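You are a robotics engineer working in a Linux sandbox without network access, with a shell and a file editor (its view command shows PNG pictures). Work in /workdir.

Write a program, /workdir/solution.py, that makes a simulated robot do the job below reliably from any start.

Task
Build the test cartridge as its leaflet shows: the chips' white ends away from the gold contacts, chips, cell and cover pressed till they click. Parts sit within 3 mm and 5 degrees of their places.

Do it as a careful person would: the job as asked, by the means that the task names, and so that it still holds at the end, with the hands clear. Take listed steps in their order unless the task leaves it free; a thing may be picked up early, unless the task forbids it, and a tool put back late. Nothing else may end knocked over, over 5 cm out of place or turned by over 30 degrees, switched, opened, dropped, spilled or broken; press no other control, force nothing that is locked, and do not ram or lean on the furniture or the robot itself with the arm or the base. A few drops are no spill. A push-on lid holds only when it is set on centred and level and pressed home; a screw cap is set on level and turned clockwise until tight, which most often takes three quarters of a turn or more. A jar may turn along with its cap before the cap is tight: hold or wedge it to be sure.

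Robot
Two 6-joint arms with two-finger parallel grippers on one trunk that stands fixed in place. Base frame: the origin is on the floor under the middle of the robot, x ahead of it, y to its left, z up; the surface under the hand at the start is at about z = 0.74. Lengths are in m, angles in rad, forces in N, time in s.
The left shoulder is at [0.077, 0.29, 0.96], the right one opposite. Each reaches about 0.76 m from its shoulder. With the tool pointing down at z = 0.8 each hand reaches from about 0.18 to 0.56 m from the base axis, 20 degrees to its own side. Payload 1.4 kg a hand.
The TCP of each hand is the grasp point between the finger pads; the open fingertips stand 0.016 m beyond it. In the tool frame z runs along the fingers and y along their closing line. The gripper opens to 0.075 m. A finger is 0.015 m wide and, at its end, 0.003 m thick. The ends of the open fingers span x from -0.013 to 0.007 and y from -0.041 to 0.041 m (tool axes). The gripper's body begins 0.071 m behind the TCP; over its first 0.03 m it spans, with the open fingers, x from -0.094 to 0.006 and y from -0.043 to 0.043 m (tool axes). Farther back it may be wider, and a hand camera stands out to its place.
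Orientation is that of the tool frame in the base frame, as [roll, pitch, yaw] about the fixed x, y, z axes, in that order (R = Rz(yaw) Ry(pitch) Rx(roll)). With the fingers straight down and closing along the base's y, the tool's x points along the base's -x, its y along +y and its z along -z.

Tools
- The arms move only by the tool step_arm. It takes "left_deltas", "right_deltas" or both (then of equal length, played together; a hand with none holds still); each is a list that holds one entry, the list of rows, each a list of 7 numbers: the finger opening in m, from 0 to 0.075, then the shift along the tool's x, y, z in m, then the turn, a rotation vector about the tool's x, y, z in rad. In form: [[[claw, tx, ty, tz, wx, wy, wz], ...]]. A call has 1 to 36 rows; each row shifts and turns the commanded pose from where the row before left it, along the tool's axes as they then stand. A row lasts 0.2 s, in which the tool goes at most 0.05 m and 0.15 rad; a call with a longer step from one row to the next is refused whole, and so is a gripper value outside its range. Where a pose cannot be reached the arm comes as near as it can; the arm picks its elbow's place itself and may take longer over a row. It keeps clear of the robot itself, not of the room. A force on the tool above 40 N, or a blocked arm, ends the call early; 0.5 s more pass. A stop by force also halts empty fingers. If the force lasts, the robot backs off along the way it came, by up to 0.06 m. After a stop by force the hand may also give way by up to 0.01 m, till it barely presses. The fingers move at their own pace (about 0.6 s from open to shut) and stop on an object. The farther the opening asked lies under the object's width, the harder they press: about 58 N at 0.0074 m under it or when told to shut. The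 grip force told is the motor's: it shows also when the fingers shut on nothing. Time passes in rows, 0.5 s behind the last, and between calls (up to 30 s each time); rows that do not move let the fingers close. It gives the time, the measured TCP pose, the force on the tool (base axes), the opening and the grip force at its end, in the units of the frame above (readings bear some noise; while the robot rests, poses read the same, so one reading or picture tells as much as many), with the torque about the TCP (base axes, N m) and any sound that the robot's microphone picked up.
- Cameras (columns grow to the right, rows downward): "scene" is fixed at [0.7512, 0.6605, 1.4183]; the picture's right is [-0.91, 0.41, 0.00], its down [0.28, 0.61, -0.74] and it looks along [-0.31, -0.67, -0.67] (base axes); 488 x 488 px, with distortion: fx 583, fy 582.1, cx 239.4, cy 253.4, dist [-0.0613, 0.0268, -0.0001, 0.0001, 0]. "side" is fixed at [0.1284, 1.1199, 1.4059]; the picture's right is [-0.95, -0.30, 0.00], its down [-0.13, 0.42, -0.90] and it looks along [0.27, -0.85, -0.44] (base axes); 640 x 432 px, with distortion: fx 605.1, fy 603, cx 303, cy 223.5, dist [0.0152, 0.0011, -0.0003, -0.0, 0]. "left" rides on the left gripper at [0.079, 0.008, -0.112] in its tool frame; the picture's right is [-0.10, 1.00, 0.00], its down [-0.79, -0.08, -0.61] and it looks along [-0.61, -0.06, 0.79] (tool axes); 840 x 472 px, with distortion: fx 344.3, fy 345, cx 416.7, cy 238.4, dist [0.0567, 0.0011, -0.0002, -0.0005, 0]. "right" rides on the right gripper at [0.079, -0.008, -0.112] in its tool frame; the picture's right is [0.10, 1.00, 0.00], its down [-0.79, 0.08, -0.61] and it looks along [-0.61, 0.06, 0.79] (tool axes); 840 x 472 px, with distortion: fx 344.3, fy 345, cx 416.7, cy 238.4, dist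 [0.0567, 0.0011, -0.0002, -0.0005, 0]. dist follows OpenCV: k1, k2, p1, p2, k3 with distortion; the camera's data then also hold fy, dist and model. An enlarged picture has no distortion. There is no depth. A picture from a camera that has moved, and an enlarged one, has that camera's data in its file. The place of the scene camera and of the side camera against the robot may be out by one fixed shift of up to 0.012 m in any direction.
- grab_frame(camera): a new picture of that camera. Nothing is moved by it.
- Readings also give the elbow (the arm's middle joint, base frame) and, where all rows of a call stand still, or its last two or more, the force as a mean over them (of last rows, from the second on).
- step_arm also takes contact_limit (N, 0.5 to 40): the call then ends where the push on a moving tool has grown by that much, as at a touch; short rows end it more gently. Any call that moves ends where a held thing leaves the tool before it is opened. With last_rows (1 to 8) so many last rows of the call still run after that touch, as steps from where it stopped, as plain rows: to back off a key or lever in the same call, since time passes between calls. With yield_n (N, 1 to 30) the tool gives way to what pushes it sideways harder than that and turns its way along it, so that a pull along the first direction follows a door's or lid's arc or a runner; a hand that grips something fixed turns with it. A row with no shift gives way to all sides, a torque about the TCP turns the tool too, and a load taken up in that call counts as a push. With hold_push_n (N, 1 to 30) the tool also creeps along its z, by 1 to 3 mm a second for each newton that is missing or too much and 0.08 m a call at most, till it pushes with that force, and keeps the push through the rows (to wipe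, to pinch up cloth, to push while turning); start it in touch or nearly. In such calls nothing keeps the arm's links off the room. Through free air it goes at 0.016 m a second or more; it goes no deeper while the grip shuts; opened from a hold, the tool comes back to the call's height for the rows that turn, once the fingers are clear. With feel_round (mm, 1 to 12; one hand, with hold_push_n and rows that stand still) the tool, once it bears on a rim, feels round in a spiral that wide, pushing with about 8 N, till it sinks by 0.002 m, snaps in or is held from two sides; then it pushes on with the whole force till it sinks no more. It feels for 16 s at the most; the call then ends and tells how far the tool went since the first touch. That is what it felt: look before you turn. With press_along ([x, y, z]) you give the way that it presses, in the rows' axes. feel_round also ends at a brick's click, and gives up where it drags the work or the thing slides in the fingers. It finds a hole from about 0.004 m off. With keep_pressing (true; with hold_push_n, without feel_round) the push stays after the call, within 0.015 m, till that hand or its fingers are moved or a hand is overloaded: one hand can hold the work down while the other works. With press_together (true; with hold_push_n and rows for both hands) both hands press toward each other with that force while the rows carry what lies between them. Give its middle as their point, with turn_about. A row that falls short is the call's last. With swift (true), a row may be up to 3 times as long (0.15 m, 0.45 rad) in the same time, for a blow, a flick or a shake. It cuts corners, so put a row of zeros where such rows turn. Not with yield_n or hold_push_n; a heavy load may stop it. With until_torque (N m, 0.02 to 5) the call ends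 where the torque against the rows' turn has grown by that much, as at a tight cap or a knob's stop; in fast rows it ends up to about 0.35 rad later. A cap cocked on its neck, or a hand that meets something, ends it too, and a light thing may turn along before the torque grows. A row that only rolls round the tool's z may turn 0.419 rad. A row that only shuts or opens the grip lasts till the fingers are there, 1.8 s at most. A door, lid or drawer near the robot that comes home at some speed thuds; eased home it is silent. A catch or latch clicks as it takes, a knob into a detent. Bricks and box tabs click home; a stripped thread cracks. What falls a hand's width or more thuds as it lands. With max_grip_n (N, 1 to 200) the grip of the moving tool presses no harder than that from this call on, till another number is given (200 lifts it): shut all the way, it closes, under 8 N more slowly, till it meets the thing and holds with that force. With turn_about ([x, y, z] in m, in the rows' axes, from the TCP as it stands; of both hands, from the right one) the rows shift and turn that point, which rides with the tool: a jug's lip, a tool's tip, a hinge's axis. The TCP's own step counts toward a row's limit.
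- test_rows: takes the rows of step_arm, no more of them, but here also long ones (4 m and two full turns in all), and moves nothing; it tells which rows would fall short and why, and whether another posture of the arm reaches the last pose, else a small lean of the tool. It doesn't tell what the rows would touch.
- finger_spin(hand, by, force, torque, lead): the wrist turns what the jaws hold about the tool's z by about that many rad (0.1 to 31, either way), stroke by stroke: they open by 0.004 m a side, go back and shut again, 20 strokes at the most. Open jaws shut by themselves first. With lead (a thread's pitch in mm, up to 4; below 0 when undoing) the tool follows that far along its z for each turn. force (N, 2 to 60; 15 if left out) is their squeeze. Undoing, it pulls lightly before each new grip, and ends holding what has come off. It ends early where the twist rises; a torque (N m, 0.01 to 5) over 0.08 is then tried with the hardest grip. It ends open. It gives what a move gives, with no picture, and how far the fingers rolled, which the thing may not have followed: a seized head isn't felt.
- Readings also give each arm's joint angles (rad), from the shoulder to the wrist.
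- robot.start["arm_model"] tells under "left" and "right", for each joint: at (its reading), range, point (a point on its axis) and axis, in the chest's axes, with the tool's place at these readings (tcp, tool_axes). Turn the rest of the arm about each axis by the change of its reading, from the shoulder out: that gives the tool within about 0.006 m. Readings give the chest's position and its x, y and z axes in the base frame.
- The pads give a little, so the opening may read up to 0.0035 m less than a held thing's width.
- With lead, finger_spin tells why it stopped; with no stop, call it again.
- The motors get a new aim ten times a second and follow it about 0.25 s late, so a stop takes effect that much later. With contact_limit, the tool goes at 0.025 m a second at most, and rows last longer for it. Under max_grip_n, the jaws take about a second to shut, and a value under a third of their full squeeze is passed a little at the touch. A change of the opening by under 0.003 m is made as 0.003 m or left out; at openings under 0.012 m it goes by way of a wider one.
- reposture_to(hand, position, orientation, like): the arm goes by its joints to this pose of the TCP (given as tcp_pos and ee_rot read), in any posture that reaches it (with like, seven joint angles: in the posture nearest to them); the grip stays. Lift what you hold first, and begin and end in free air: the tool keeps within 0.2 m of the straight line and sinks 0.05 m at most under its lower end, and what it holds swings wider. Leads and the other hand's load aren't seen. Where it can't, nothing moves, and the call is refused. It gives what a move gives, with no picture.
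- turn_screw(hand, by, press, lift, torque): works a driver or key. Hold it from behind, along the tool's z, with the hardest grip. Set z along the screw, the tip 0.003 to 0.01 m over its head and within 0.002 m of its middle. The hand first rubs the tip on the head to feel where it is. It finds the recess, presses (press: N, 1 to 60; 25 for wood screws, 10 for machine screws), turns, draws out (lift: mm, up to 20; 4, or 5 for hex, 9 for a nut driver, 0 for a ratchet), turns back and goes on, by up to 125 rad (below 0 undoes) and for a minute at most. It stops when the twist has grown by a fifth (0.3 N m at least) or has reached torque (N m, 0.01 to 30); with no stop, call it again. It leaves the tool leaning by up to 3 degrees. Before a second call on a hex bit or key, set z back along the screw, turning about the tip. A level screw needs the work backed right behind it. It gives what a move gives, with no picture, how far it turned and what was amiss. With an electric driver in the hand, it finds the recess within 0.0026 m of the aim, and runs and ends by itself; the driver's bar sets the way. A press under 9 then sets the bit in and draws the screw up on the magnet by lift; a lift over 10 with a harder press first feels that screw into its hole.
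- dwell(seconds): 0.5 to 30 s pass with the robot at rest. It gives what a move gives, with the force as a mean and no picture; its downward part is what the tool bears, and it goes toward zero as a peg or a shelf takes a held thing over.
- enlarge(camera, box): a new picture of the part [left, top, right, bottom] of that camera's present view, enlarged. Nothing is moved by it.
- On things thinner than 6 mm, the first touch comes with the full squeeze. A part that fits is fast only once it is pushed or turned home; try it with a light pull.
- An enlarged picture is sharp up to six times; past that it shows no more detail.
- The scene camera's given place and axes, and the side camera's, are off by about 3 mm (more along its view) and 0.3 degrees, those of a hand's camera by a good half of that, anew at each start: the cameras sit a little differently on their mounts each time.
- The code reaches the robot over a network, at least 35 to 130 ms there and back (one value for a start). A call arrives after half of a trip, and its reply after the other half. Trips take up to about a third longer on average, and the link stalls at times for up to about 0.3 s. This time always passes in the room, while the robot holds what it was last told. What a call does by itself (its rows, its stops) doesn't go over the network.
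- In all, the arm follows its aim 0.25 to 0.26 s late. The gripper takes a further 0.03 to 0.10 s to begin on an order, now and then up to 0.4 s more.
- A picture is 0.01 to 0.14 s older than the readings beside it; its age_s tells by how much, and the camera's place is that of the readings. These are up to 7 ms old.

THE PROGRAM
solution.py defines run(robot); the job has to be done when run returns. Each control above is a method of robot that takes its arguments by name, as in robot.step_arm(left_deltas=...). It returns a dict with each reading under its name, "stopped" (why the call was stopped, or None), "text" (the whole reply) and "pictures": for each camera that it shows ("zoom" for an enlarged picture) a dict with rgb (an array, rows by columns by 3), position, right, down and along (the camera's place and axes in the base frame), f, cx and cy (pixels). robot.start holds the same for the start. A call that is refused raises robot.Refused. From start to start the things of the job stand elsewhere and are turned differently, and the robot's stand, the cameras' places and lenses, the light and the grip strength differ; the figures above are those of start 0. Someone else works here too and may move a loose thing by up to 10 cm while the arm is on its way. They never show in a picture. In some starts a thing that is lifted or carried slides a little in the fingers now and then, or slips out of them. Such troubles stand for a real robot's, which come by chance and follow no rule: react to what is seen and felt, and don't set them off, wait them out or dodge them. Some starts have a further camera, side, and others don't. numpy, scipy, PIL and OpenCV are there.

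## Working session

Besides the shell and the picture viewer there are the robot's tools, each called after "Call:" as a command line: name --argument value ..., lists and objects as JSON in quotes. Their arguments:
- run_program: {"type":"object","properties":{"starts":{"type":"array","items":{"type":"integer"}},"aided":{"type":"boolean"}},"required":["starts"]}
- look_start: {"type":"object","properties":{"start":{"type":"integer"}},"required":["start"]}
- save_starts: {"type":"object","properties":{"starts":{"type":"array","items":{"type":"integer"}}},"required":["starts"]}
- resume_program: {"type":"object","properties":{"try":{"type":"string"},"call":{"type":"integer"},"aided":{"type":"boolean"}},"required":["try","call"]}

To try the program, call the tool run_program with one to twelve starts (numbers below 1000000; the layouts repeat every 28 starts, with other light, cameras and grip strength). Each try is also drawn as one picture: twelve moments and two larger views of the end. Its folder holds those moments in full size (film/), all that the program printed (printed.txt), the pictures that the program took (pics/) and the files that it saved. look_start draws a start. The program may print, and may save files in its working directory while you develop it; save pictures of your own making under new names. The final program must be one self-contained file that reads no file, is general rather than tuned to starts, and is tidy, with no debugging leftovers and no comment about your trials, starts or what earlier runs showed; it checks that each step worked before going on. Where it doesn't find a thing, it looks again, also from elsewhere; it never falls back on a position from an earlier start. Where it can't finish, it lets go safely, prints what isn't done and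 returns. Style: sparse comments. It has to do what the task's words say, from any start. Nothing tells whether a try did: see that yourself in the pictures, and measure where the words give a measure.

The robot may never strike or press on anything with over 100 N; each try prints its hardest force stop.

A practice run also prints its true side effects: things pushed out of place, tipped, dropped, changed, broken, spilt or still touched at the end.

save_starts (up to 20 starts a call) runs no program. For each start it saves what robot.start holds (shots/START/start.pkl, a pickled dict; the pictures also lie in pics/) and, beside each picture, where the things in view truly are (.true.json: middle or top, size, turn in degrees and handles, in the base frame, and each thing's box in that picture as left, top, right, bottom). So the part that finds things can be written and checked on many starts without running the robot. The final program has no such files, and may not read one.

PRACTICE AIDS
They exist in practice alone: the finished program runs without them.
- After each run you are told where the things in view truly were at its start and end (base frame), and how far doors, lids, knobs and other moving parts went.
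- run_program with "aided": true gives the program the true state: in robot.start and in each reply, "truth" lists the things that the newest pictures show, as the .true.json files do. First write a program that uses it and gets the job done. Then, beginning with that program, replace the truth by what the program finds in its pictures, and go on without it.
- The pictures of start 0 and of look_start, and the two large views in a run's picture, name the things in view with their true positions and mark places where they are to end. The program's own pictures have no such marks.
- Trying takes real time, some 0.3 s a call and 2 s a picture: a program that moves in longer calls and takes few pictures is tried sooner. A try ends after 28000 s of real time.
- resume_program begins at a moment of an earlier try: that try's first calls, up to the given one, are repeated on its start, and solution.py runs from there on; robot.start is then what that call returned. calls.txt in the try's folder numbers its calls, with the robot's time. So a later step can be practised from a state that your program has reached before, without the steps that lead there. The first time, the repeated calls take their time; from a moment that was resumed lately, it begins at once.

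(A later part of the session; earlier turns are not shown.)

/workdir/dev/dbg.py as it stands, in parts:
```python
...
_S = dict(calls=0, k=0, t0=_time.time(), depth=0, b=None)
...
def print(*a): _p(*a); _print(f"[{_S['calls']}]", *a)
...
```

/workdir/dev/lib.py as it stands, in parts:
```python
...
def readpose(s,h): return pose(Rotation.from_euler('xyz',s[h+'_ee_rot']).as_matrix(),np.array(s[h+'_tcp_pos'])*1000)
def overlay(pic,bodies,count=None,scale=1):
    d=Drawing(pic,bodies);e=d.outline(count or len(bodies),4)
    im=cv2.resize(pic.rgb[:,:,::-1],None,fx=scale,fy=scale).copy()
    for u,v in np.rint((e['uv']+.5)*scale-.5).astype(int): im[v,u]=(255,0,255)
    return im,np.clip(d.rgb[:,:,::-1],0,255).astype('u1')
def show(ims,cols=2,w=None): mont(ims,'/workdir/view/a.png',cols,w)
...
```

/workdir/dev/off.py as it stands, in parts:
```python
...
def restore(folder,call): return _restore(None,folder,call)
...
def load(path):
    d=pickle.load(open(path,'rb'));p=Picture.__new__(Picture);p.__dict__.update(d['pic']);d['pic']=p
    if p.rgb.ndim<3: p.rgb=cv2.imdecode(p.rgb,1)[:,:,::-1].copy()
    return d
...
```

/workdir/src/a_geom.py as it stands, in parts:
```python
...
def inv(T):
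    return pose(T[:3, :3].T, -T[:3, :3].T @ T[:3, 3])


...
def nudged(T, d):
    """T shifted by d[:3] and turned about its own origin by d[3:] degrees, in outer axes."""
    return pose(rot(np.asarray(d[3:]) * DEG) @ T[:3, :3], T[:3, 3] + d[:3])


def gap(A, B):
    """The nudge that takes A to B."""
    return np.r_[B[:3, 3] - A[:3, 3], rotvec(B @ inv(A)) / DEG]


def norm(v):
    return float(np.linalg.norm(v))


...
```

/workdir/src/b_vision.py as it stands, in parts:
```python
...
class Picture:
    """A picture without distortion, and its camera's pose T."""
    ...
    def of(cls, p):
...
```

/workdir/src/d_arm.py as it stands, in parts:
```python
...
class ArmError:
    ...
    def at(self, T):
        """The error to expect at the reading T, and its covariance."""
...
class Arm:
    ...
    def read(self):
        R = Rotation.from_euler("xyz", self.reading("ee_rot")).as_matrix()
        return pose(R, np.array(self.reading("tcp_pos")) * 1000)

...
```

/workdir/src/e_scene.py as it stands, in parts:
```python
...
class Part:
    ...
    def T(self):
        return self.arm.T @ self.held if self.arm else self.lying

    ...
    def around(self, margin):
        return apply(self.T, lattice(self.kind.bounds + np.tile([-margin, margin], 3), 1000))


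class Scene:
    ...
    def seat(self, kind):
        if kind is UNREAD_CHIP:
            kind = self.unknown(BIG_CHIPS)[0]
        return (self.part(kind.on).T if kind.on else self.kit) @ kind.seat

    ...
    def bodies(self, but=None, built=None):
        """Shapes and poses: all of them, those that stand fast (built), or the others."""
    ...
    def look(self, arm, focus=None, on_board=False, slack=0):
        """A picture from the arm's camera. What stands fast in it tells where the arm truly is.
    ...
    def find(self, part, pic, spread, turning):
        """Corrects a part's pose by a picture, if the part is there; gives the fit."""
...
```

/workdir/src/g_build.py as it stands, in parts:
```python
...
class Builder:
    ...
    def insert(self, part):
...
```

View /workdir/view/a.png

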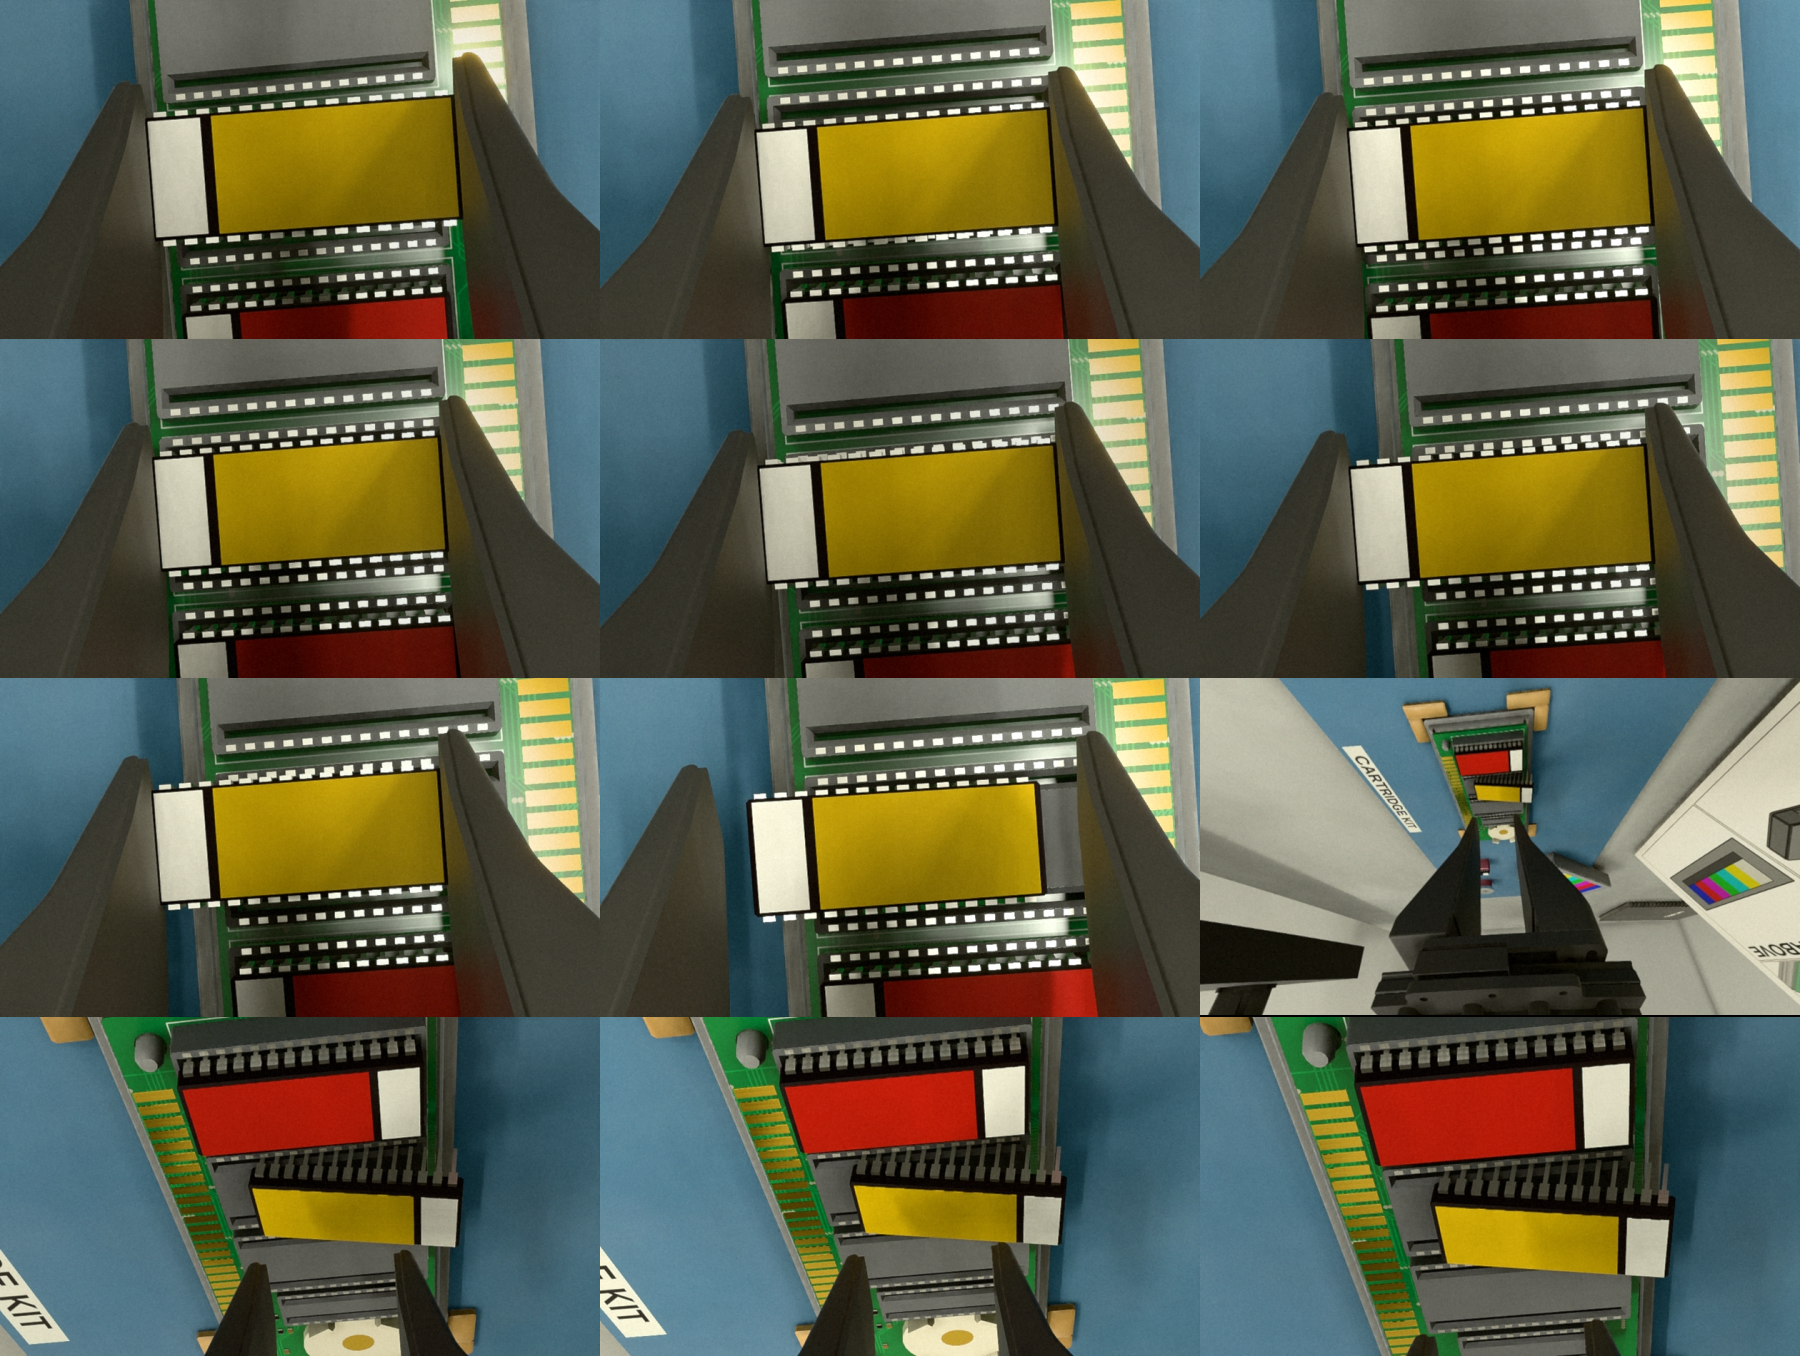

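```bash
cd /workdir && cat src/b_vision.py; sed -n 1,138p src/c_parts.py; cat dev/lib.py | head -50
```

```text
# ---------------------------------------------------------------- polygon models

def ring(x, y, r, z, n=12, start=0):
    a = start * DEG + np.arange(n) * 2 * np.pi / n
    return np.c_[x + r * np.cos(a), y + r * np.sin(a), np.full(n, z)]


def rect(x0, x1, y0, y1, z):
    (x0, x1), (y0, y1) = sorted((x0, x1)), sorted((y0, y1))
    return np.array([[x0, y0, z], [x1, y0, z], [x1, y1, z], [x0, y1, z]], float)


class Shape:
    """Coloured quads. A quad's weight tells how far its edges are trusted; 0 only hides."""

    METAL = (150, 145, 135)  # mirrors its surroundings, so it may look lighter or darker than them

    def __init__(self):
        self.quads, self.colours, self.weights, self.below = [], [], [], 0

    def face(self, P, colour, weight=1.0):
        for k in range(1, len(P) - 1, 2):
            self.quads.append(np.array([P[0], P[k], P[k + 1], P[min(k + 2, len(P) - 1)]], float))
            self.colours.append(colour)
            self.weights.append(weight)

    def walls(self, low, high, colour, weight=0.5):
        for k in range(len(low)):
            self.face([low[k - 1], low[k], high[k], high[k - 1]], colour, weight)

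    def loft(self, low, high, colour, weight=0.5):
        self.walls(low, high, colour, weight)
        self.face(high, colour, weight)
        self.face(low[::-1], colour, weight)

    def box(self, x0, x1, y0, y1, z0, z1, colour, weight=0.5):
        self.loft(rect(x0, x1, y0, y1, z0), rect(x0, x1, y0, y1, z1), colour, weight)

    def patch(self, x0, x1, y0, y1, z, colour, weight=1.0):
        self.face(rect(x0, x1, y0, y1, z), colour, weight)

    def ground(self):
        """The quads so far are drawn behind what sinks a little into them."""
        self.below = len(self.quads)

    def done(self):
        self.quads = np.array(self.quads)
        self.setback = np.where(np.arange(len(self.quads)) < self.below, 1.05, 1)
        self.colours = np.array(self.colours, np.float32)
        self.weights = np.array(self.weights, float)
        self.shiny = (self.colours == self.METAL).all(1)
        return self


# ---------------------------------------------------------------- pictures and model fitting

class Picture:
    """A picture without distortion, and its camera's pose T."""

    def __init__(self, rgb, fx, fy, cx, cy, T):
        self.rgb, self.fx, self.fy, self.cx, self.cy, self.T = rgb, fx, fy, cx, cy, T
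        self.h, self.w = rgb.shape[:2]
        self.camera, self.anchored = None, False

    @classmethod
    def of(cls, p):
        fx, fy, rgb = p["f"], p.get("fy", p["f"]), np.ascontiguousarray(p["rgb"])
        if p.get("dist") is not None:
            K = np.array([[fx, 0, p["cx"]], [0, fy, p["cy"]], [0, 0, 1]])
            crop = 1 + max(0, p["dist"][0]) * 0.8 * (p["cx"] ** 2 + p["cy"] ** 2) / fx ** 2
            fx, fy = fx * crop, fy * crop
            maps = cv2.initUndistortRectifyMap(K, np.array(p["dist"], float), None,
                                               K * [crop, crop, 1], rgb.shape[1::-1], cv2.CV_32F)
            rgb = cv2.remap(rgb, *maps, cv2.INTER_CUBIC, borderMode=cv2.BORDER_REPLICATE)
        U, _, V = np.linalg.svd(np.array([p["right"], p["down"], p["along"]], float).T)
        return cls(rgb, fx, fy, p["cx"], p["cy"], pose(U @ V, np.array(p["position"]) * 1000))

    def pixels(self, C):
        z = np.maximum(C[..., 2], 1e-3)
        return np.stack([self.cx + self.fx * C[..., 0] / z, self.cy + self.fy * C[..., 1] / z], -1)

    def project(self, P):
        return self.pixels(apply(inv(self.T), P))

    def shows(self, P, border=0):
        uv = self.project(P)
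        return ((uv >= border) & (uv <= [self.w - 1 - border, self.h - 1 - border])).all(-1)

    def rays(self, uv):
        uv = np.asarray(uv, float)
        d = np.stack([(uv[..., 0] - self.cx) / self.fx, (uv[..., 1] - self.cy) / self.fy,
                      np.ones(uv.shape[:-1])], -1)
        return d @ self.T[:3, :3].T

    def on_level(self, uv, z):
        d = self.rays(uv)
        return self.T[:3, 3] + d * ((z - self.T[2, 3]) / np.minimum(d[..., 2], -1e-3))[..., None]

    def cut(self, low, high, scale=1.0):
        """The part between two pixel corners, made smaller by scale; None if there is none."""
        u0, v0 = np.clip(low, 0, [self.w, self.h]).astype(int)
        u1, v1 = np.clip(high, 0, [self.w, self.h]).astype(int)
        w, h = int((u1 - u0) * scale), int((v1 - v0) * scale)
        if min(w, h) < 12:
            return None
        su, sv = w / (u1 - u0), h / (v1 - v0)
        rgb = cv2.resize(self.rgb[v0:v1, u0:u1], (w, h), interpolation=cv2.INTER_AREA)
        return Picture(rgb, self.fx * su, self.fy * sv, (self.cx - u0 + 0.5) * su - 0.5,
                       (self.cy - v0 + 0.5) * sv - 0.5, self.T)


def spread(counts):
    """For counts [2, 3]: owners [0, 0, 1, 1, 1] and ranks [0, 1, 0, 1, 2]."""
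    owner = np.repeat(np.arange(len(counts)), counts)
    return owner, np.arange(len(owner)) - (np.cumsum(counts) - counts)[owner]


class Drawing:
    """What a picture's camera should see of bodies, each a (shape, pose)."""

    BACKDROP = (175, 170, 160)

    def __init__(self, pic, bodies):
        self.pic = pic
        view = inv(pic.T)
        Q = np.concatenate([apply(view @ T, s.quads) for s, T in bodies])
        body, _ = spread(np.array([len(s.quads) for s, _ in bodies]))
        n = np.cross(Q[:, 2] - Q[:, 0], Q[:, 3] - Q[:, 1])
        n /= np.linalg.norm(n, axis=1, keepdims=True) + 1e-12
        far = (n * Q[:, 0]).sum(1)
        uv = pic.pixels(Q)
        behind = (Q[..., 2] < 5).any(1)
        inside = ((uv.max(1) > 0) & (uv.min(1) < [pic.w, pic.h])).all(1)
        keep = (far < -1e-6) & (Q[..., 2] > 5).any(1) & (inside | behind)
        self.Q, self.body = Q[keep], body[keep]
        self.weight = np.concatenate([s.weights for s, _ in bodies])[keep]
        self.shiny = np.append(np.concatenate([s.shiny for s, _ in bodies])[keep], False)
        light = np.where(self.shiny[:-1], 0.8,
                         0.66 + 0.34 * np.clip(n[keep] @ pic.T[2, :3], -0.3, 1))
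        colours = np.concatenate([s.colours for s, _ in bodies])[keep] * light[:, None]
        self.colours = np.vstack([colours, self.BACKDROP]).astype(np.float32)
        top = np.where(behind, 0, np.ceil(uv[..., 1].min(1)))[keep]
        bottom = np.where(behind, pic.h, np.floor(uv[..., 1].max(1)))[keep]
        far *= np.concatenate([s.setback for s, _ in bodies])
        self.ids, self.nearness = self.fill(n[keep] / far[keep, None], top, bottom)
        self.rgb = self.colours[self.ids]

    def fill(self, planes, top, bottom):
        pic = self.pic
        top = np.clip(top, 0, pic.h).astype(int)
        bottom = np.clip(bottom, -1, pic.h - 1).astype(int)
        quad, v = spread(np.maximum(bottom - top + 1, 0))
        v = v + top[quad]
        y = (v - pic.cy) / pic.fy
        sides = np.cross(self.Q, np.roll(self.Q, -1, 1))[quad]
        a, b = sides[..., 0], sides[..., 1] * y[:, None] + sides[..., 2]
        x = -b / np.where(np.abs(a) < 1e-12, 1e-12, a) * pic.fx + pic.cx
        real = np.abs(sides).sum(-1) > 1e-9
        left = np.ceil(np.where(real & (a <= -1e-12), x, 0).max(1).clip(0, pic.w)).astype(int)
        right = np.where(real & (a > -1e-12), x, pic.w).min(1).clip(-1, pic.w - 1)
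        row, u = spread(np.maximum(np.floor(right).astype(int) - left + 1, 0))
        plane = planes[quad]
        start = plane[:, 0] * (left - pic.cx) / pic.fx + plane[:, 1] * y + plane[:, 2]
        near = start[row] + (plane[:, 0] / pic.fx)[row] * u
        at = (v * pic.w + left)[row] + u
        nearest = np.zeros(pic.h * pic.w)
        np.maximum.at(nearest, at, near)
        won = near >= nearest[at]
        ids = np.full(pic.h * pic.w, -1)
        ids[at[won]] = quad[row[won]]
        return ids.reshape(pic.h, pic.w), nearest.reshape(pic.h, pic.w)

    def shows(self, count):
        """Where the first count bodies are seen."""
        return np.append(self.body < count, False)[self.ids]

    def hands(self, border):
        """One over the depth of the hands at and round each pixel; 0 away from them."""
        near = np.where(np.append(self.weight == 0, False)[self.ids], self.nearness, 0)
        return cv2.dilate(near.astype("f4"), np.ones((2 * border + 1,) * 2))

    def outline(self, count, step):
        """Points along the visible edges of the first count bodies."""
        pic = self.pic
        quads = np.flatnonzero((self.body < count) & (self.weight > 0.01))
        quad, corner = np.repeat(quads, 4), np.tile(np.arange(4), len(quads))
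        A, B = self.Q[quad, corner], self.Q[quad, (corner + 1) % 4]
        t0, t1 = np.zeros(len(A)), np.ones(len(A))
        for wall in ([pic.fx, 0, pic.cx - 4], [-pic.fx, 0, pic.w - 5 - pic.cx],
                     [0, pic.fy, pic.cy - 4], [0, -pic.fy, pic.h - 5 - pic.cy]):
            a, b = A @ wall, B @ wall
            t = a / np.where(np.abs(a - b) < 1e-9, 1e-9, a - b)
            t0 = np.where(a < 0, np.where(b < 0, 2, np.maximum(t0, t)), t0)
            t1 = np.where(b < 0, np.minimum(t1, t), t1)
        A, B = A + (B - A) * t0[:, None], A + (B - A) * t1[:, None]
        along = pic.pixels(B) - pic.pixels(A)
        length = np.where(t1 > t0, np.linalg.norm(along, axis=1), 0)
        counts = np.where(length > 1.5, np.ceil(np.minimum(length / step, 60)), 0).astype(int)
        edge, k = spread(counts)
        s = (k + 0.5) / counts[edge]
        s = s * A[edge, 2] / (s * A[edge, 2] + (1 - s) * B[edge, 2])
        C = A[edge] + (B - A)[edge] * s[:, None]
        normal = along[edge][:, ::-1] * [-1, 1] / length[edge, None]
        uv = pic.pixels(C)
        inner, outer = (self.ids[tuple(np.rint(uv + d * normal).astype(int).T[::-1])]
                        for d in (-0.9, 0.9))
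        contrast = np.abs(self.colours[inner] - self.colours[outer]).max(1)
        ok = (inner == quad[edge]) & (contrast > 12)
        lit = self.colours.max(1) > 40
        either_way = (self.shiny[inner] | self.shiny[outer]) & lit[inner] & lit[outer]
        weight = self.weight[quad[edge]] * np.minimum(1, 0.3 + length[edge] / step)
        return dict(C=C[ok], uv=uv[ok], normal=normal[ok], either_way=either_way[ok],
                    weight=(weight / (1 + either_way))[ok])


def profiles(image, uv, normal, reach):
    """The change of colour across edges, from -reach to reach pixels off them."""
    at = (uv[:, None] + normal[:, None] * np.arange(-reach - 1, reach + 2)[:, None]).astype("f4")
    line = cv2.remap(image, at[..., 0], at[..., 1], cv2.INTER_LINEAR,
                     borderMode=cv2.BORDER_REPLICATE)
    return line[:, 2:] - line[:, :-2]


def match_edges(pic, moving, others, reach, step=9):
    """For points on the moving bodies' edges: how like the picture is at each offset."""
    drawing = Drawing(pic, moving + others)
    e = drawing.outline(len(moving), step)
    ok = drawing.hands(4)[tuple(np.rint(e["uv"]).astype(int).T[::-1])] * e["C"][:, 2] < 1
    e = {k: v[ok] for k, v in e.items()}
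    if ok.sum() < 4:
        return None
    window = np.exp(-0.5 * (np.arange(-4, 5) / 2.2) ** 2).astype("f4")
    model = profiles(cv2.GaussianBlur(drawing.rgb, (0, 0), 1.1), e["uv"], e["normal"], 4)
    seen = profiles(cv2.GaussianBlur(pic.rgb.astype("f4"), (0, 0), 0.8), e["uv"], e["normal"],
                    reach + 4)
    slide = np.lib.stride_tricks.sliding_window_view
    strength = np.einsum("nkc,k->n", model ** 2, window)[:, None] + 1e-3
    common = np.einsum("ndck,nkc->nd", slide(seen, 9, 1), model * window[:, None])
    energy = slide((seen ** 2).sum(2), 9, 1) @ window
    common[e["either_way"]] = np.abs(common[e["either_way"]])
    e["like"] = common / np.sqrt(strength * (energy + 0.03 * strength + 150))
    e["P"] = apply(pic.T, e["C"])
    (x, y, z), (nu, nv) = e["C"].T, e["normal"].T * [[pic.fx], [pic.fy]]
    e["pull"] = np.c_[nu / z, nv / z, -(nu * x + nv * y) / z ** 2] @ pic.T[:3, :3].T
    return e


def best_offsets(like, guess, width):
    """The best match near each guessed offset, between pixels, and how good it is."""
    reach = like.shape[1] // 2
    near = np.exp(-0.5 * ((np.arange(-reach, reach + 1) - guess[:, None]) / width) ** 2)
    peak = np.zeros(like.shape, bool)
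    peak[:, 1:-1] = (like[:, 1:-1] >= like[:, :-2]) & (like[:, 1:-1] > like[:, 2:])
    merit = np.where(peak, np.maximum(like, 0) ** 2 * near, 0)
    rows, k = np.arange(len(like)), merit.argmax(1).clip(1, 2 * reach - 1)
    a, b, c = like[rows, k - 1], like[rows, k], like[rows, k + 1]
    offset = k - reach + (0.5 * (a - c) / np.minimum(a - 2 * b + c, -1e-6)).clip(-0.6, 0.6)
    return offset, np.where(merit[rows, k] > 1e-4, b, 0)


class Fit:
    """A pose T found in pictures. score: the share of its edges that are there."""

    def __init__(self, T, score=0.0, points=0, cov=None):
        self.T, self.score, self.points = T, score, points
        self.cov = np.eye(6) * 1e4 if cov is None else cov

    def sure(self, score=0.5, points=25):
        return self.score >= score and self.points >= points


def variance(xy, z, lean, yaw):
    return np.diag(np.array([xy, xy, z, lean, lean, yaw], float) ** 2)


def fit_pose(pics, parts, T, cov, others, radii, prior=None):
    """Moves rigidly joined parts, each (shape, pose in T), till their edges lie on the pictures'.

    cov is the spread of the pose about prior (T if left out), radii the search width per round.
    """
    prior = T if prior is None else prior
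    stiffness, rng = np.linalg.inv(cov), np.random.default_rng(0)
    reach, fit = 12, Fit(T)
    for radius in radii:
        moving = [(s, T @ at) for s, at in parts]
        corners = np.concatenate([apply(at, s.quads.reshape(-1, 3)) for s, at in moving])
        found = []
        for pic in pics:
            C = apply(inv(pic.T), corners)
            size = pic.fx / max(60, norm(T[:3, 3] - pic.T[:3, 3]))
            scale = min(1, (reach - 1) / (radius * size))
            uv, border = pic.pixels(C), (reach + 6) / scale
            if C[:, 2].min() < 5:
                uv = np.array([[0, 0], [pic.w, pic.h]])
            part = pic.cut(uv.min(0) - border, uv.max(0) + border, scale)
            e = part and match_edges(part, moving, others, reach)
            if e:
                found.append(e)
        if not found:
            fit = Fit(T)
            continue
        P, pull, like, weight = (np.concatenate([e[k] for e in found])
                                 for k in ("P", "pull", "like", "weight"))
        J = np.c_[pull, np.cross(P - T[:3, 3], pull) * DEG]
        to_prior = gap(T, prior)
        d = coarse_step(J, like, weight, stiffness, to_prior, radius, rng)
        for width in (2.0, 1.5, 1.0, 1.0):
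            offset, good = best_offsets(like, J @ d, width * 1.5)
            miss = (offset - J @ d) / width
            w = weight * (good.clip(0.4, 1) - 0.4) / 0.6 / (1 + miss ** 2) ** 2
            trust = 3 * min(1, 150 / max(w.sum(), 1))
            H = trust * (J.T * w) @ J + stiffness
            d = np.linalg.solve(H, trust * (J.T * w) @ offset + stiffness @ to_prior)
        T = nudged(T, d)
        hit = (good.clip(0.4, 0.8) - 0.4) / 0.4 * np.exp(-0.5 * ((offset - J @ d) / 1.5) ** 2)
        fit = Fit(T, (hit * weight).sum() / weight.sum(), int((hit > 0.5).sum()), np.linalg.inv(H))
    return fit


def coarse_step(J, like, weight, stiffness, to_prior, radius, rng):
    """Searches at random for the nudge that puts most edges on a match."""
    pick = rng.permutation(len(J))[:400]
    J, like, weight = J[pick], np.maximum(like[pick], 0) ** 2, weight[pick] / weight[pick].sum()
    reach, rows = like.shape[1] // 2, np.arange(len(J))
    widest = min(reach, 1.5 * radius * np.median(np.linalg.norm(J[:, :3], axis=1)))
    cov = np.linalg.inv(stiffness + (J.T * weight) @ J / (0.35 * widest) ** 2)
    root = np.linalg.cholesky(cov)
    seeds = np.zeros((1, 6))
    for size, blur in ((1, 1.6), (0.45, 1.1), (0.2, 0.7), (0.1, 0.5)):
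        table = np.pad(cv2.GaussianBlur(like, (9, 1), blur), ((0, 0), (1, 1)))
        parents = seeds[rng.integers(len(seeds), size=500)]
        tries = np.vstack([seeds, parents + size * rng.normal(size=(500, 6)) @ root.T])
        k = np.rint(tries @ J.T).clip(-reach - 1, reach + 1).astype(int) + reach + 1
        off = tries - to_prior
        merit = table[rows, k] @ weight - 0.002 * ((off @ stiffness) * off).sum(1)
        seeds = tries[np.argsort(-merit)[:12]]
    return seeds[0]


# ---------------------------------------------------------------- the kit and its parts
# A part's origin is the middle of its underside. Built in, its x points away from the contacts.

BLACK, WHITE, GREY, TIN = (28, 22, 20), (240, 235, 225), (150, 145, 140), Shape.METAL
MAT, WOOD, PINK, GREEN = (85, 130, 165), (215, 160, 85), (225, 120, 130), (25, 135, 55)
GOLD, CREAM, SLATE, TINNED = (235, 180, 50), (225, 215, 195), (105, 100, 100), (170, 160, 148)
LABELS = {"program chip": (215, 30, 15), "picture chip": (235, 190, 25),
          "memory chip": (20, 80, 200)}
SIDES = (-1, 1)
QUADRANTS = list(itertools.product(SIDES, SIDES))
TABLE, LEAFLET_FOOT = -11, 125  # in the kit's frame: a height, and a distance behind its middle
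FOAMS = [(-44.8, 124.8 + 54.9 * k, 18.7, 11.1) for k in range(3)] + [(-45, -125, 13.7, 7.3)]
SOCKETS = [(45 - 23 * k, 19, 10.27, 7.62, 14) for k in range(3)] + [(-19.5, 13.9, 6.47, 3.81, 10)]


def kit_shape():
    s = Shape()
    s.patch(-900, 900, -1500, 1500, TABLE - 30, (200, 195, 185), 0.001)
    s.box(-100, 100, -280, 280, TABLE + 0.5, -1.3, (190, 145, 75), 0.3)
    s.box(-99.7, 99.7, -279.7, 279.7, -1.3, 0, MAT, 1)
    s.patch(-96.75, -85.6, -48.1, 48.1, 0.35, WHITE)
    s.ground()
    for x, y, length, width in FOAMS:
        s.box(x - length, x + length, y - width, y + width, 0, 12.1, PINK, 0.7)
        for row in np.array(SIDES) * (width - 3.48):
            s.patch(x + 1.4 - length, x - 1.4 + length, y + row - 0.8, y + row + 0.8, 12.12,
                    (50, 10, 12))
    s.loft(ring(-45, -195, 9.6, 0, 16), ring(-45, -195, 9.6, 10, 16), PINK)
    for a, b in QUADRANTS:
        for x, y0, y1 in ((29.5, 48.35, 62.35), (15.45, 62.35, 69.45)):
            low, high = (rect(a * x - 15, a * 36.5 - 15, b * y0, b * y1, z) for z in (0, 2.35))
            s.walls(low, high, (95, 65, 30), 0.4)
            s.face(high, WOOD, 0.7)
    for b in SIDES:
        s.box(28, 68, 185 + b * 25, 185 + b * 35, 0, 12, WOOD, 0.1)
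    return s.done()


def shell_shape():
    s = Shape()
    s.box(-29, 29, -62, 62, 0, 2.76, GREY)
    rim = [rect(-x, x, -y, y, z) for x, y, z in (
        (26.4, 59.4, 2.76), (26.4, 59.4, 4.8), (25.7, 58.75, 7.15), (24.6, 57.6, 7.15),
        (24.6, 57.6, 2.76))]
    for low, high, weight in zip(rim, rim[1:], (0.3, 0.3, 0.5, 0.3)):
        s.walls(low, high, GREY, weight)
    for x, y in ((4, 33), (4, -10), (10, -42), (-19, 52), (-19, -52)):
        s.loft(ring(x, y, 4.2, 2.76), ring(x, y, 4.2, 7), GREY)
    for y in (-52, 52):
        s.walls(ring(-19, y, 2.23, 7), ring(-19, y, 2.23, 10.2), GREY)
        s.loft(ring(-19, y, 2.23, 10.2), ring(-19, y, 1.4, 13.2), GREY)
    return s.done()


def board_shape():
    s, floor, top = Shape(), 1.67, 7.33
    s.box(-25, 25, -58, 58, 0, floor, GREEN, 0.7)
    for y in (-52, 52):
        s.face(ring(-19, y, 2.55, floor + 0.02, 16), (20, 45, 60), 0.5)
    for y in range(-42, 43, 3):
        s.patch(-24.78, -18, y - 1.08, y + 1.08, floor + 0.1, GOLD, 0.5)
    for y, length, width, row, pins in SOCKETS:
        m = length - 0.77
        for border, colour in ((0.64, (205, 220, 195)), (0.41, GREEN)):
            a, b = length + border, width + border
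            s.patch(4 - a, 4 + a, y - b, y + b, floor + 0.07 - border / 10, colour, 0.7)
        low, high = (rect(4 - length, 4 + length, y - width, y + width, z) for z in (floor, top))
        s.walls(low, high, SLATE)
        s.patch(4 - m, 4 + m, y - row + 1.33, y + row - 1.33, top, SLATE, 0.5)
        for d in SIDES:
            c = y + d * row
            s.patch(4 + d * m, 4 + d * length, y - width, y + width, top, SLATE, 0.5)
            s.patch(4 - m, 4 + m, c + d * 1.33, y + d * width, top, SLATE, 0.5)
            neck, foot = (rect(4.84 - m, 3.16 + m, c - 0.49, c + 0.49, z)
                          for z in (top - 0.84, floor + 0.05))
            s.walls(rect(4 - m, 4 + m, c - 1.33, c + 1.33, top), neck, (85, 80, 80), 0.3)
            s.walls(neck, foot, BLACK)
            s.face(foot, BLACK)
            for x in 4 + (np.arange(pins) - (pins - 1) / 2) * 2.54:
                s.patch(x - 0.67, x + 0.67, c + d * 1.48, c + d * 2.32, top + 0.05, TINNED, 0.3)
    s.loft(ring(6, -42, 13.6, floor, 20), ring(6, -42, 13.6, 4.1, 20), CREAM)
    s.face(ring(6, -42, 4, 4.12, 20), GOLD)
    for angle in (55, 125, -55, -125):
        tab = [apply(shift(6, -42) @ turn(z=angle), rect(r, 15.05, -3.05, 3.05, z))
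               for r, z in ((12.46, floor), (12.46, 6.14), (13.47, 7.69))]
        s.walls(tab[0], tab[1], CREAM, 0.3)
        s.loft(tab[1], tab[2], CREAM, 0.3)
    return s.done()


def chip_shape(label, length, width, row, pins):
    s = Shape()
    s.box(-length, length, -width, width, 5.6, 9.6, BLACK, 0.8)
    s.patch(length - 6.75, length - 0.6, 0.35 - width, width - 0.35, 9.98, WHITE)
    if label:
        s.patch(-17.45, 10.24, -6.82, 6.82, 9.98, label)
    for x, d in itertools.product((np.arange(pins) - (pins - 1) / 2) * 2.54, SIDES):
        s.box(x - 0.75, x + 0.75, d * (row - 0.6), d * (row + 0.3), 5.17, 7.73, TIN, 0.4)
        s.box(x - 0.33, x + 0.33, d * (row - 0.29), d * (row + 0.29), 0, 5.17, TIN, 0.15)
    return s.done()


def cell_shape(dark=False):
    """Its face is dark, within a bright bevel, when it mirrors the gripper."""
    s, bright = Shape(), (205, 200, 190)
    low, high, top = (ring(0, 0, r, z, 32) for r, z in ((12.25, 0.83), (12.25, 4.5), (11.75, 4.92)))
    s.walls(low, high, TIN)
    s.face(low[::-1], bright)
    if dark:
        s.walls(high, top, bright)
        s.face(top, (70, 64, 55))
    else:
        s.face(high, bright)
    s.patch(-4.52, 4.52, -0.83, 0.83, 4.94, (55, 48, 45), 0.5 if dark else 1)
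    s.patch(-0.83, 0.83, -4.52, 4.52, 4.95, (55, 48, 45), 0.5 if dark else 1)
    return s.done()


def cover_shape():
    s = Shape()
    s.box(-29, 29, -62, 62, 10, 19.1, GREY, 0.7)
    s.box(27, 29, -62, 62, 0, 10, GREY, 0.3)
    for d in SIDES:
        s.box(-29, 27, d * 60, d * 62, 0, 10, GREY, 0.3)
        s.box(-29, -27, d * 48, d * 60, 0, 10, GREY, 0.3)
    s.patch(-16.9, -7, -48, 48, 19.66, BLACK)
    bars = [(20, 30, 200), (220, 25, 20), (220, 25, 200), (25, 200, 35), (25, 205, 205),
            (230, 220, 25), WHITE]
    for y, colour in zip(np.arange(7) * 96 / 7 - 48, bars):
        s.patch(-7, 23, y, y + 96 / 7, 19.66, colour)
    return s.done()


KIT = kit_shape()
KIT_BOXES = [(-900, 900, -1500, 1500, -200, TABLE), (-100, 100, -280, 280, -50, 0),
             (-54.6, -35.4, -204.6, -185.4, -50, 10), (28, 68, 150, 160, -50, 12),
             (28, 68, 210, 220, -50, 12), (-51.4, 21.4, 48.3, 69.4, -50, 2.44),
             (-51.4, 21.4, -69.4, -48.3, -50, 2.44),
import sys,os,pickle,json,glob,time
sys.path.insert(0,'/workdir/dev')
for f in sorted(glob.glob('/workdir/src/[a-y]_*.py')): exec(compile(open(f).read(),f,'exec'))
from mont import mont
np.set_printoptions(precision=2,suppress=True,linewidth=170)
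def readpose(s,h): return pose(Rotation.from_euler('xyz',s[h+'_ee_rot']).as_matrix(),np.array(s[h+'_tcp_pos'])*1000)
def overlay(pic,bodies,count=None,scale=1):
    d=Drawing(pic,bodies);e=d.outline(count or len(bodies),4)
    im=cv2.resize(pic.rgb[:,:,::-1],None,fx=scale,fy=scale).copy()
    for u,v in np.rint((e['uv']+.5)*scale-.5).astype(int): im[v,u]=(255,0,255)
    return im,np.clip(d.rgb[:,:,::-1],0,255).astype('u1')
def show(ims,cols=2,w=None): mont(ims,'/workdir/view/a.png',cols,w)
class Spy:
    "records every call and reply"
    def __init__(s,robot): s.robot=robot;s.start=robot.start;s.Refused=robot.Refused;s.log=[('start',{},robot.start)]
    def __getattr__(s,name):
        def call(**kw):
            r=getattr(s.robot,name)(**kw);s.log.append((name,kw,r));return r
        return call
    def note(s,tag,**kw): s.log.append(('note',dict(tag=tag,**kw),{}))
    def save(s): pickle.dump(s.log,open('log.pkl','wb'))
```

```bash
cd /workdir && grep -n "INSERT\|PICK\|PRESS\|HAND_OVER\|LAY\|home" runs/066_start168/log.txt | cut -c1-170 | head -50; ls runs/065_start168/pics/*.png | sed -n '50,66p' | xargs -n1 basename | tr '\n' ' '
```

```text
21:[ 25] PICK board [579.3 209.4 763.4] yaw 0 tilt 0 t=25 real=53
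24:[ 34]   home 2 [-0.1  2.6  1.8] [ 0.4 -0.3 -0.6 -0.  -0.  -0. ] look 0.86
27:[ 39] INSERT board [578.2 203.9 777.1] yaw 8 tilt 1 t=54 real=78
28:[ 46]   home 2 [1.7 2.4 1.1] [-0.  -0.2 -0.8  0.1  0.1 -0.3] look 0.91
31:[ 51] PICK program chip [513.1 338.3 740. ] yaw -134 tilt 0 t=68 real=106
34:[ 62]   home 3 [-0.7  2.1  2.6] [ 1.5 -0.2 -0.1] [ 0.9 -0.1  0.   0.   0.2 -0. ] look 0.94
36:[ 67] INSERT program chip [512.7 336.1 754.3] yaw -134 tilt 0 t=91 real=136
37:[ 78]   home 4 [0.8 0.2 2.2] [-0.5  0.3  0.1] [-0.6 -0.7  0.8] [-0.4 -0.3 -0.6  0.1 -0.1  0. ] look 0.77
42:[ 90] PICK big chip [404.9 -57.9 750.9] yaw -69 tilt 179 t=119 real=191
44:[ 98]   home 2 [0.2 1.5 1.6] [-0.7 -0.2 -1.  -0.1  0.3  0. ] look 0.90
46:[103] HAND_OVER big chip [404.8 -60.5 764.7] yaw -69 tilt 180 t=144 real=216
51:[115]   home 2 [0.3 0.4 1.6] [-0.7  0.3 -0.5  0.3 -0.1 -0.2] look 0.70
53:[122] INSERT picture chip [370.   49.7 857.6] yaw 24 tilt 104 t=175 real=266
54:[129]   home 2 [0.5 0.5 3.1] [-0.3 -0.  -0.5  0.3 -0.4 -0.4] look 0.71
58:[151] PRESS picture chip [520.3  45.5 762.9] yaw -0 tilt 1 t=207 real=338
60:[159]   home 2 [1.1 1.5 1.9] [-0.3 -0.2 -0.  -0.   0.2  0.1] look 0.79
63:[167] PICK big chip [407.4 176.2 750.2] yaw -79 tilt 180 t=228 real=362
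65:[174]   home 2 [1.6 2.6 1.6] [ 0.2 -0.1  0.1  0.1 -0.1 -0.1] look 0.86
67:[179] HAND_OVER big chip [406.  173.6 764.8] yaw -79 tilt 180 t=243 real=382
71:[189]   home 1  [ 0.2 -0.4  0.4 -0.5 -0.2 -0.1] look 0.84
73:[196] LAY_DOWN memory chip [371.9 -45.3 857.1] yaw 99 tilt 97 t=273 real=428
74:[205] PICK memory chip [385.8 -47.  739.4] yaw -74 tilt 0 t=286 real=447
76:[213]   home 2 [1.9 2.2 1.5] [ 0.2 -0.2 -0.9  0.3  0.3 -0.1] look 0.89
78:[220] INSERT memory chip [385.1 -50.1 755.7] yaw -75 tilt 1 t=305 real=471
79:[227]   home 2 [1.2 2.7 2.1] [ 0.2 -0.3 -0.6 -0.1 -0.2  0. ] look 0.82
83:[246] PRESS memory chip [521.2  22.4 761.5] yaw -0 tilt 1 t=332 real=542
84:[252]   home 2 [0.9 1.9 1.2] [ 0.5 -0.3  0.4 -0.2  0.1 -0.1] look 0.78
87:[260] PICK logic chip [ 487.8 -100.6  758.3] yaw 0 tilt 0 t=348 real=570
89:[268]   home 2 [-1.3  0.8  2.6] [ 0.5 -0.6 -0.4 -0.2  0.2  0.3] look 0.85
92:[276] INSERT logic chip [ 486.9 -101.8  774.9] yaw 0 tilt 2 t=370 real=598
93:[287]   home 4 [-1.8  0.6  0.4] [0.4 0.3 1. ] [0.6 0.2 1.6] [ 0.2 -0.1  0.3  0.  -0.1 -0.3] look 0.81
98:[301] PICK coin cell [ 488.5 -170.9  761.3] yaw 1 tilt 1 t=397 real=661
100:[306]   home 1  [ 0.6 -0.   2.8 -0.2 -0.1  0. ] look 0.84
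102:[311] INSERT coin cell [ 486.8 -169.9  773.9] yaw 1 tilt 3 t=408 real=675
103:[324]   home 5 [-0.8  2.7  2.1] [-0.6 -0.4  0. ] [ 0.1 -0.7 -1.1] [-1.  -0.3 -1.2] [-0.1  0.2 -0.5 -0.   0.3  0.1] look 0.76
108:[338] PICK cover [ 596.1 -148.3  753.7] yaw 45 tilt 0 t=438 real=731
111:[343]   home 1  [ 0.1 -0.5  2.3  0.1 -0.2 -0.1] look 0.79
113:[348] LAY_DOWN cover [ 594.6 -152.5  763.3] yaw 45 tilt 0 t=450 real=751
114:[357] PICK cover [ 353.2 -152.3  741.4] yaw 0 tilt 1 t=460 real=767
116:[365]   home 2 [2.2 1.7 0.4] [ 0.8 -0.8  1.  -0.4 -0.2 -0.2] look 0.98
118:[370] INSERT cover [ 350.4 -153.3  753.9] yaw -0 tilt 0 t=481 real=793
119:[379]   home 3 [1.4 1.8 2.7] [-0.2  0.6 -0. ] [-0.1 -0.5 -0.9 -0.1 -0.1 -0.1] look 0.86
123:[389] PRESS cover [516.8  23.8 755.6] yaw 0 tilt 0 t=502 real=833
124:[395]   home 2 [-0.2 -0.4  3.4] [ 0.1  0.4 -0.6 -0.   0.  -0.3] look 0.59
118_left.png 120_zoom.png 127_zoom.png 131_right.png 132_zoom.png 134_zoom.png 136_zoom.png 139_zoom.png 142_zoom.png 145_left.png 147_left.png 148_zoom.png 151_zoom.png 153_zoom.png 159_zoom.png 161_left.png 162_zoom.png 
```

```bash
cd /workdir && cat > dev/replay.py <<'E'
"feeds the pictures of one try to the Scene restored from another try of the same start"
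from off import *
def raw(path):
    j=json.load(open(path[:-4]+'.json')); j['rgb']=cv2.imread(path)[:,:,::-1].copy(); return j
def feed(arm,path,mount0,width=None):
    p=Picture.of(raw(path)); read=p.T@inv(mount0); before=arm.read()
    play=gap(before,arm.T)-arm.error.at(before)[0]
    R=arm.link.readings; R[arm.hand+'_tcp_pos']=read[:3,3]/1000; R[arm.hand+'_ee_rot']=Rotation.from_matrix(read[:3,:3]).as_euler('xyz')
    if width: R[arm.hand+'_gripper_width']=width/1000
    play*=np.exp(-(norm(gap(before,read)[:3])/25)**2)
    arm.T=nudged(read,arm.error.at(read)[0]+play)
    def shoot(focus=None):
        q=Picture.of(raw(path)); q.T=arm.T@arm.mount; q.camera=arm.hand; return q
    arm.shoot=shoot
def mount0(b,hand):
    s=b.link.robot.start; return inv(readpose(s,hand))@Picture.of(s['pictures'][hand]).T
__all__=[k for k in list(globals()) if not k.startswith('__')]
E
cat > /tmp/t.py <<'E'
import sys; sys.path.insert(0,'/workdir/dev')
from replay import *
b=restore('066_start168',122); S=b.scene; arm=b.arms['left']; m0=mount0(b,'left')
part=[p for p in S.parts if p.kind.name=='picture chip'][0]; print(part.arm.hand)
D='/workdir/runs/065_start168/pics/'; ims=[]
for n in ['161_left','162_zoom','165_zoom','167_zoom','169_zoom','172_zoom','174_zoom','177_zoom']:
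    feed(arm,D+n+'.png',m0); T=arm.T
    zoom='zoom' in n
    pic=S.look(arm,part.around(5) if zoom else None,zoom); f=_S['fit'] if 0 else None
    d=gap(T,arm.T)
    f=S.find(part,pic,3,6)
    print(n,d,pic.anchored,'chip %.2f'%f.score,gap(S.seat(part.kind),part.T), 'read',arm.read()[:3,3])
    ims.append(overlay(pic,S.bodies())[0])
show(ims,3,620)
E
rm -f view/a.png; cd dev; python /tmp/t.py
```

```text
[122] left
[122] 161_left [-2.49 -3.68  0.48 -0.08 -0.67 -0.54] True chip 0.51 [-1.65 -1.64 24.54  0.04 -0.76 -0.72] read [513.28  42.11 805.86]
[122] 162_zoom [ 0.04  0.    0.35 -0.17  0.18 -0.01] True chip 0.93 [-1.76 -1.48 25.13  0.44 -0.7  -0.55] read [513.29  42.11 805.87]
[122] 165_zoom [ 0.56  1.33  0.29 -0.27 -0.12  0.13] True chip 0.93 [ 0.6   2.14  8.58  0.45 -0.03  0.13] read [514.78  43.81 789.06]
[122] 167_zoom [-0.36 -0.16 -0.1   0.06 -0.09 -0.03] True chip 0.95 [-0.32  0.4   7.92 -0.11  0.06  0.14] read [514.25  42.36 788.5 ]
[122] 169_zoom [ 0.35  1.28  0.45 -0.09 -0.13 -0.01] True chip 0.95 [ 0.5   0.04  4.73 -0.76 -0.27  0.  ] read [514.6   40.93 784.85]
[122] 172_zoom [ 0.98 -1.45 -0.32 -0.01 -0.13 -0.2 ] True chip 0.93 [ 2.25 -0.73  9.26  0.53 -0.37 -0.29] read [515.29  41.22 789.83]
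[122] 174_zoom [-0.1  -0.55  0.05 -0.03  0.13 -0.06] True chip 0.94 [ 7.03 -0.15  8.52  0.02 -0.49  0.01] read [520.07  42.38 789.06]
[122] 177_zoom [ 0.05  1.32  0.91 -0.05 -0.11 -0.08] True chip 0.94 [ 7.85 -0.79  5.06 -0.7  -0.72 -0.19] read [520.74  40.66 784.7 ]
```

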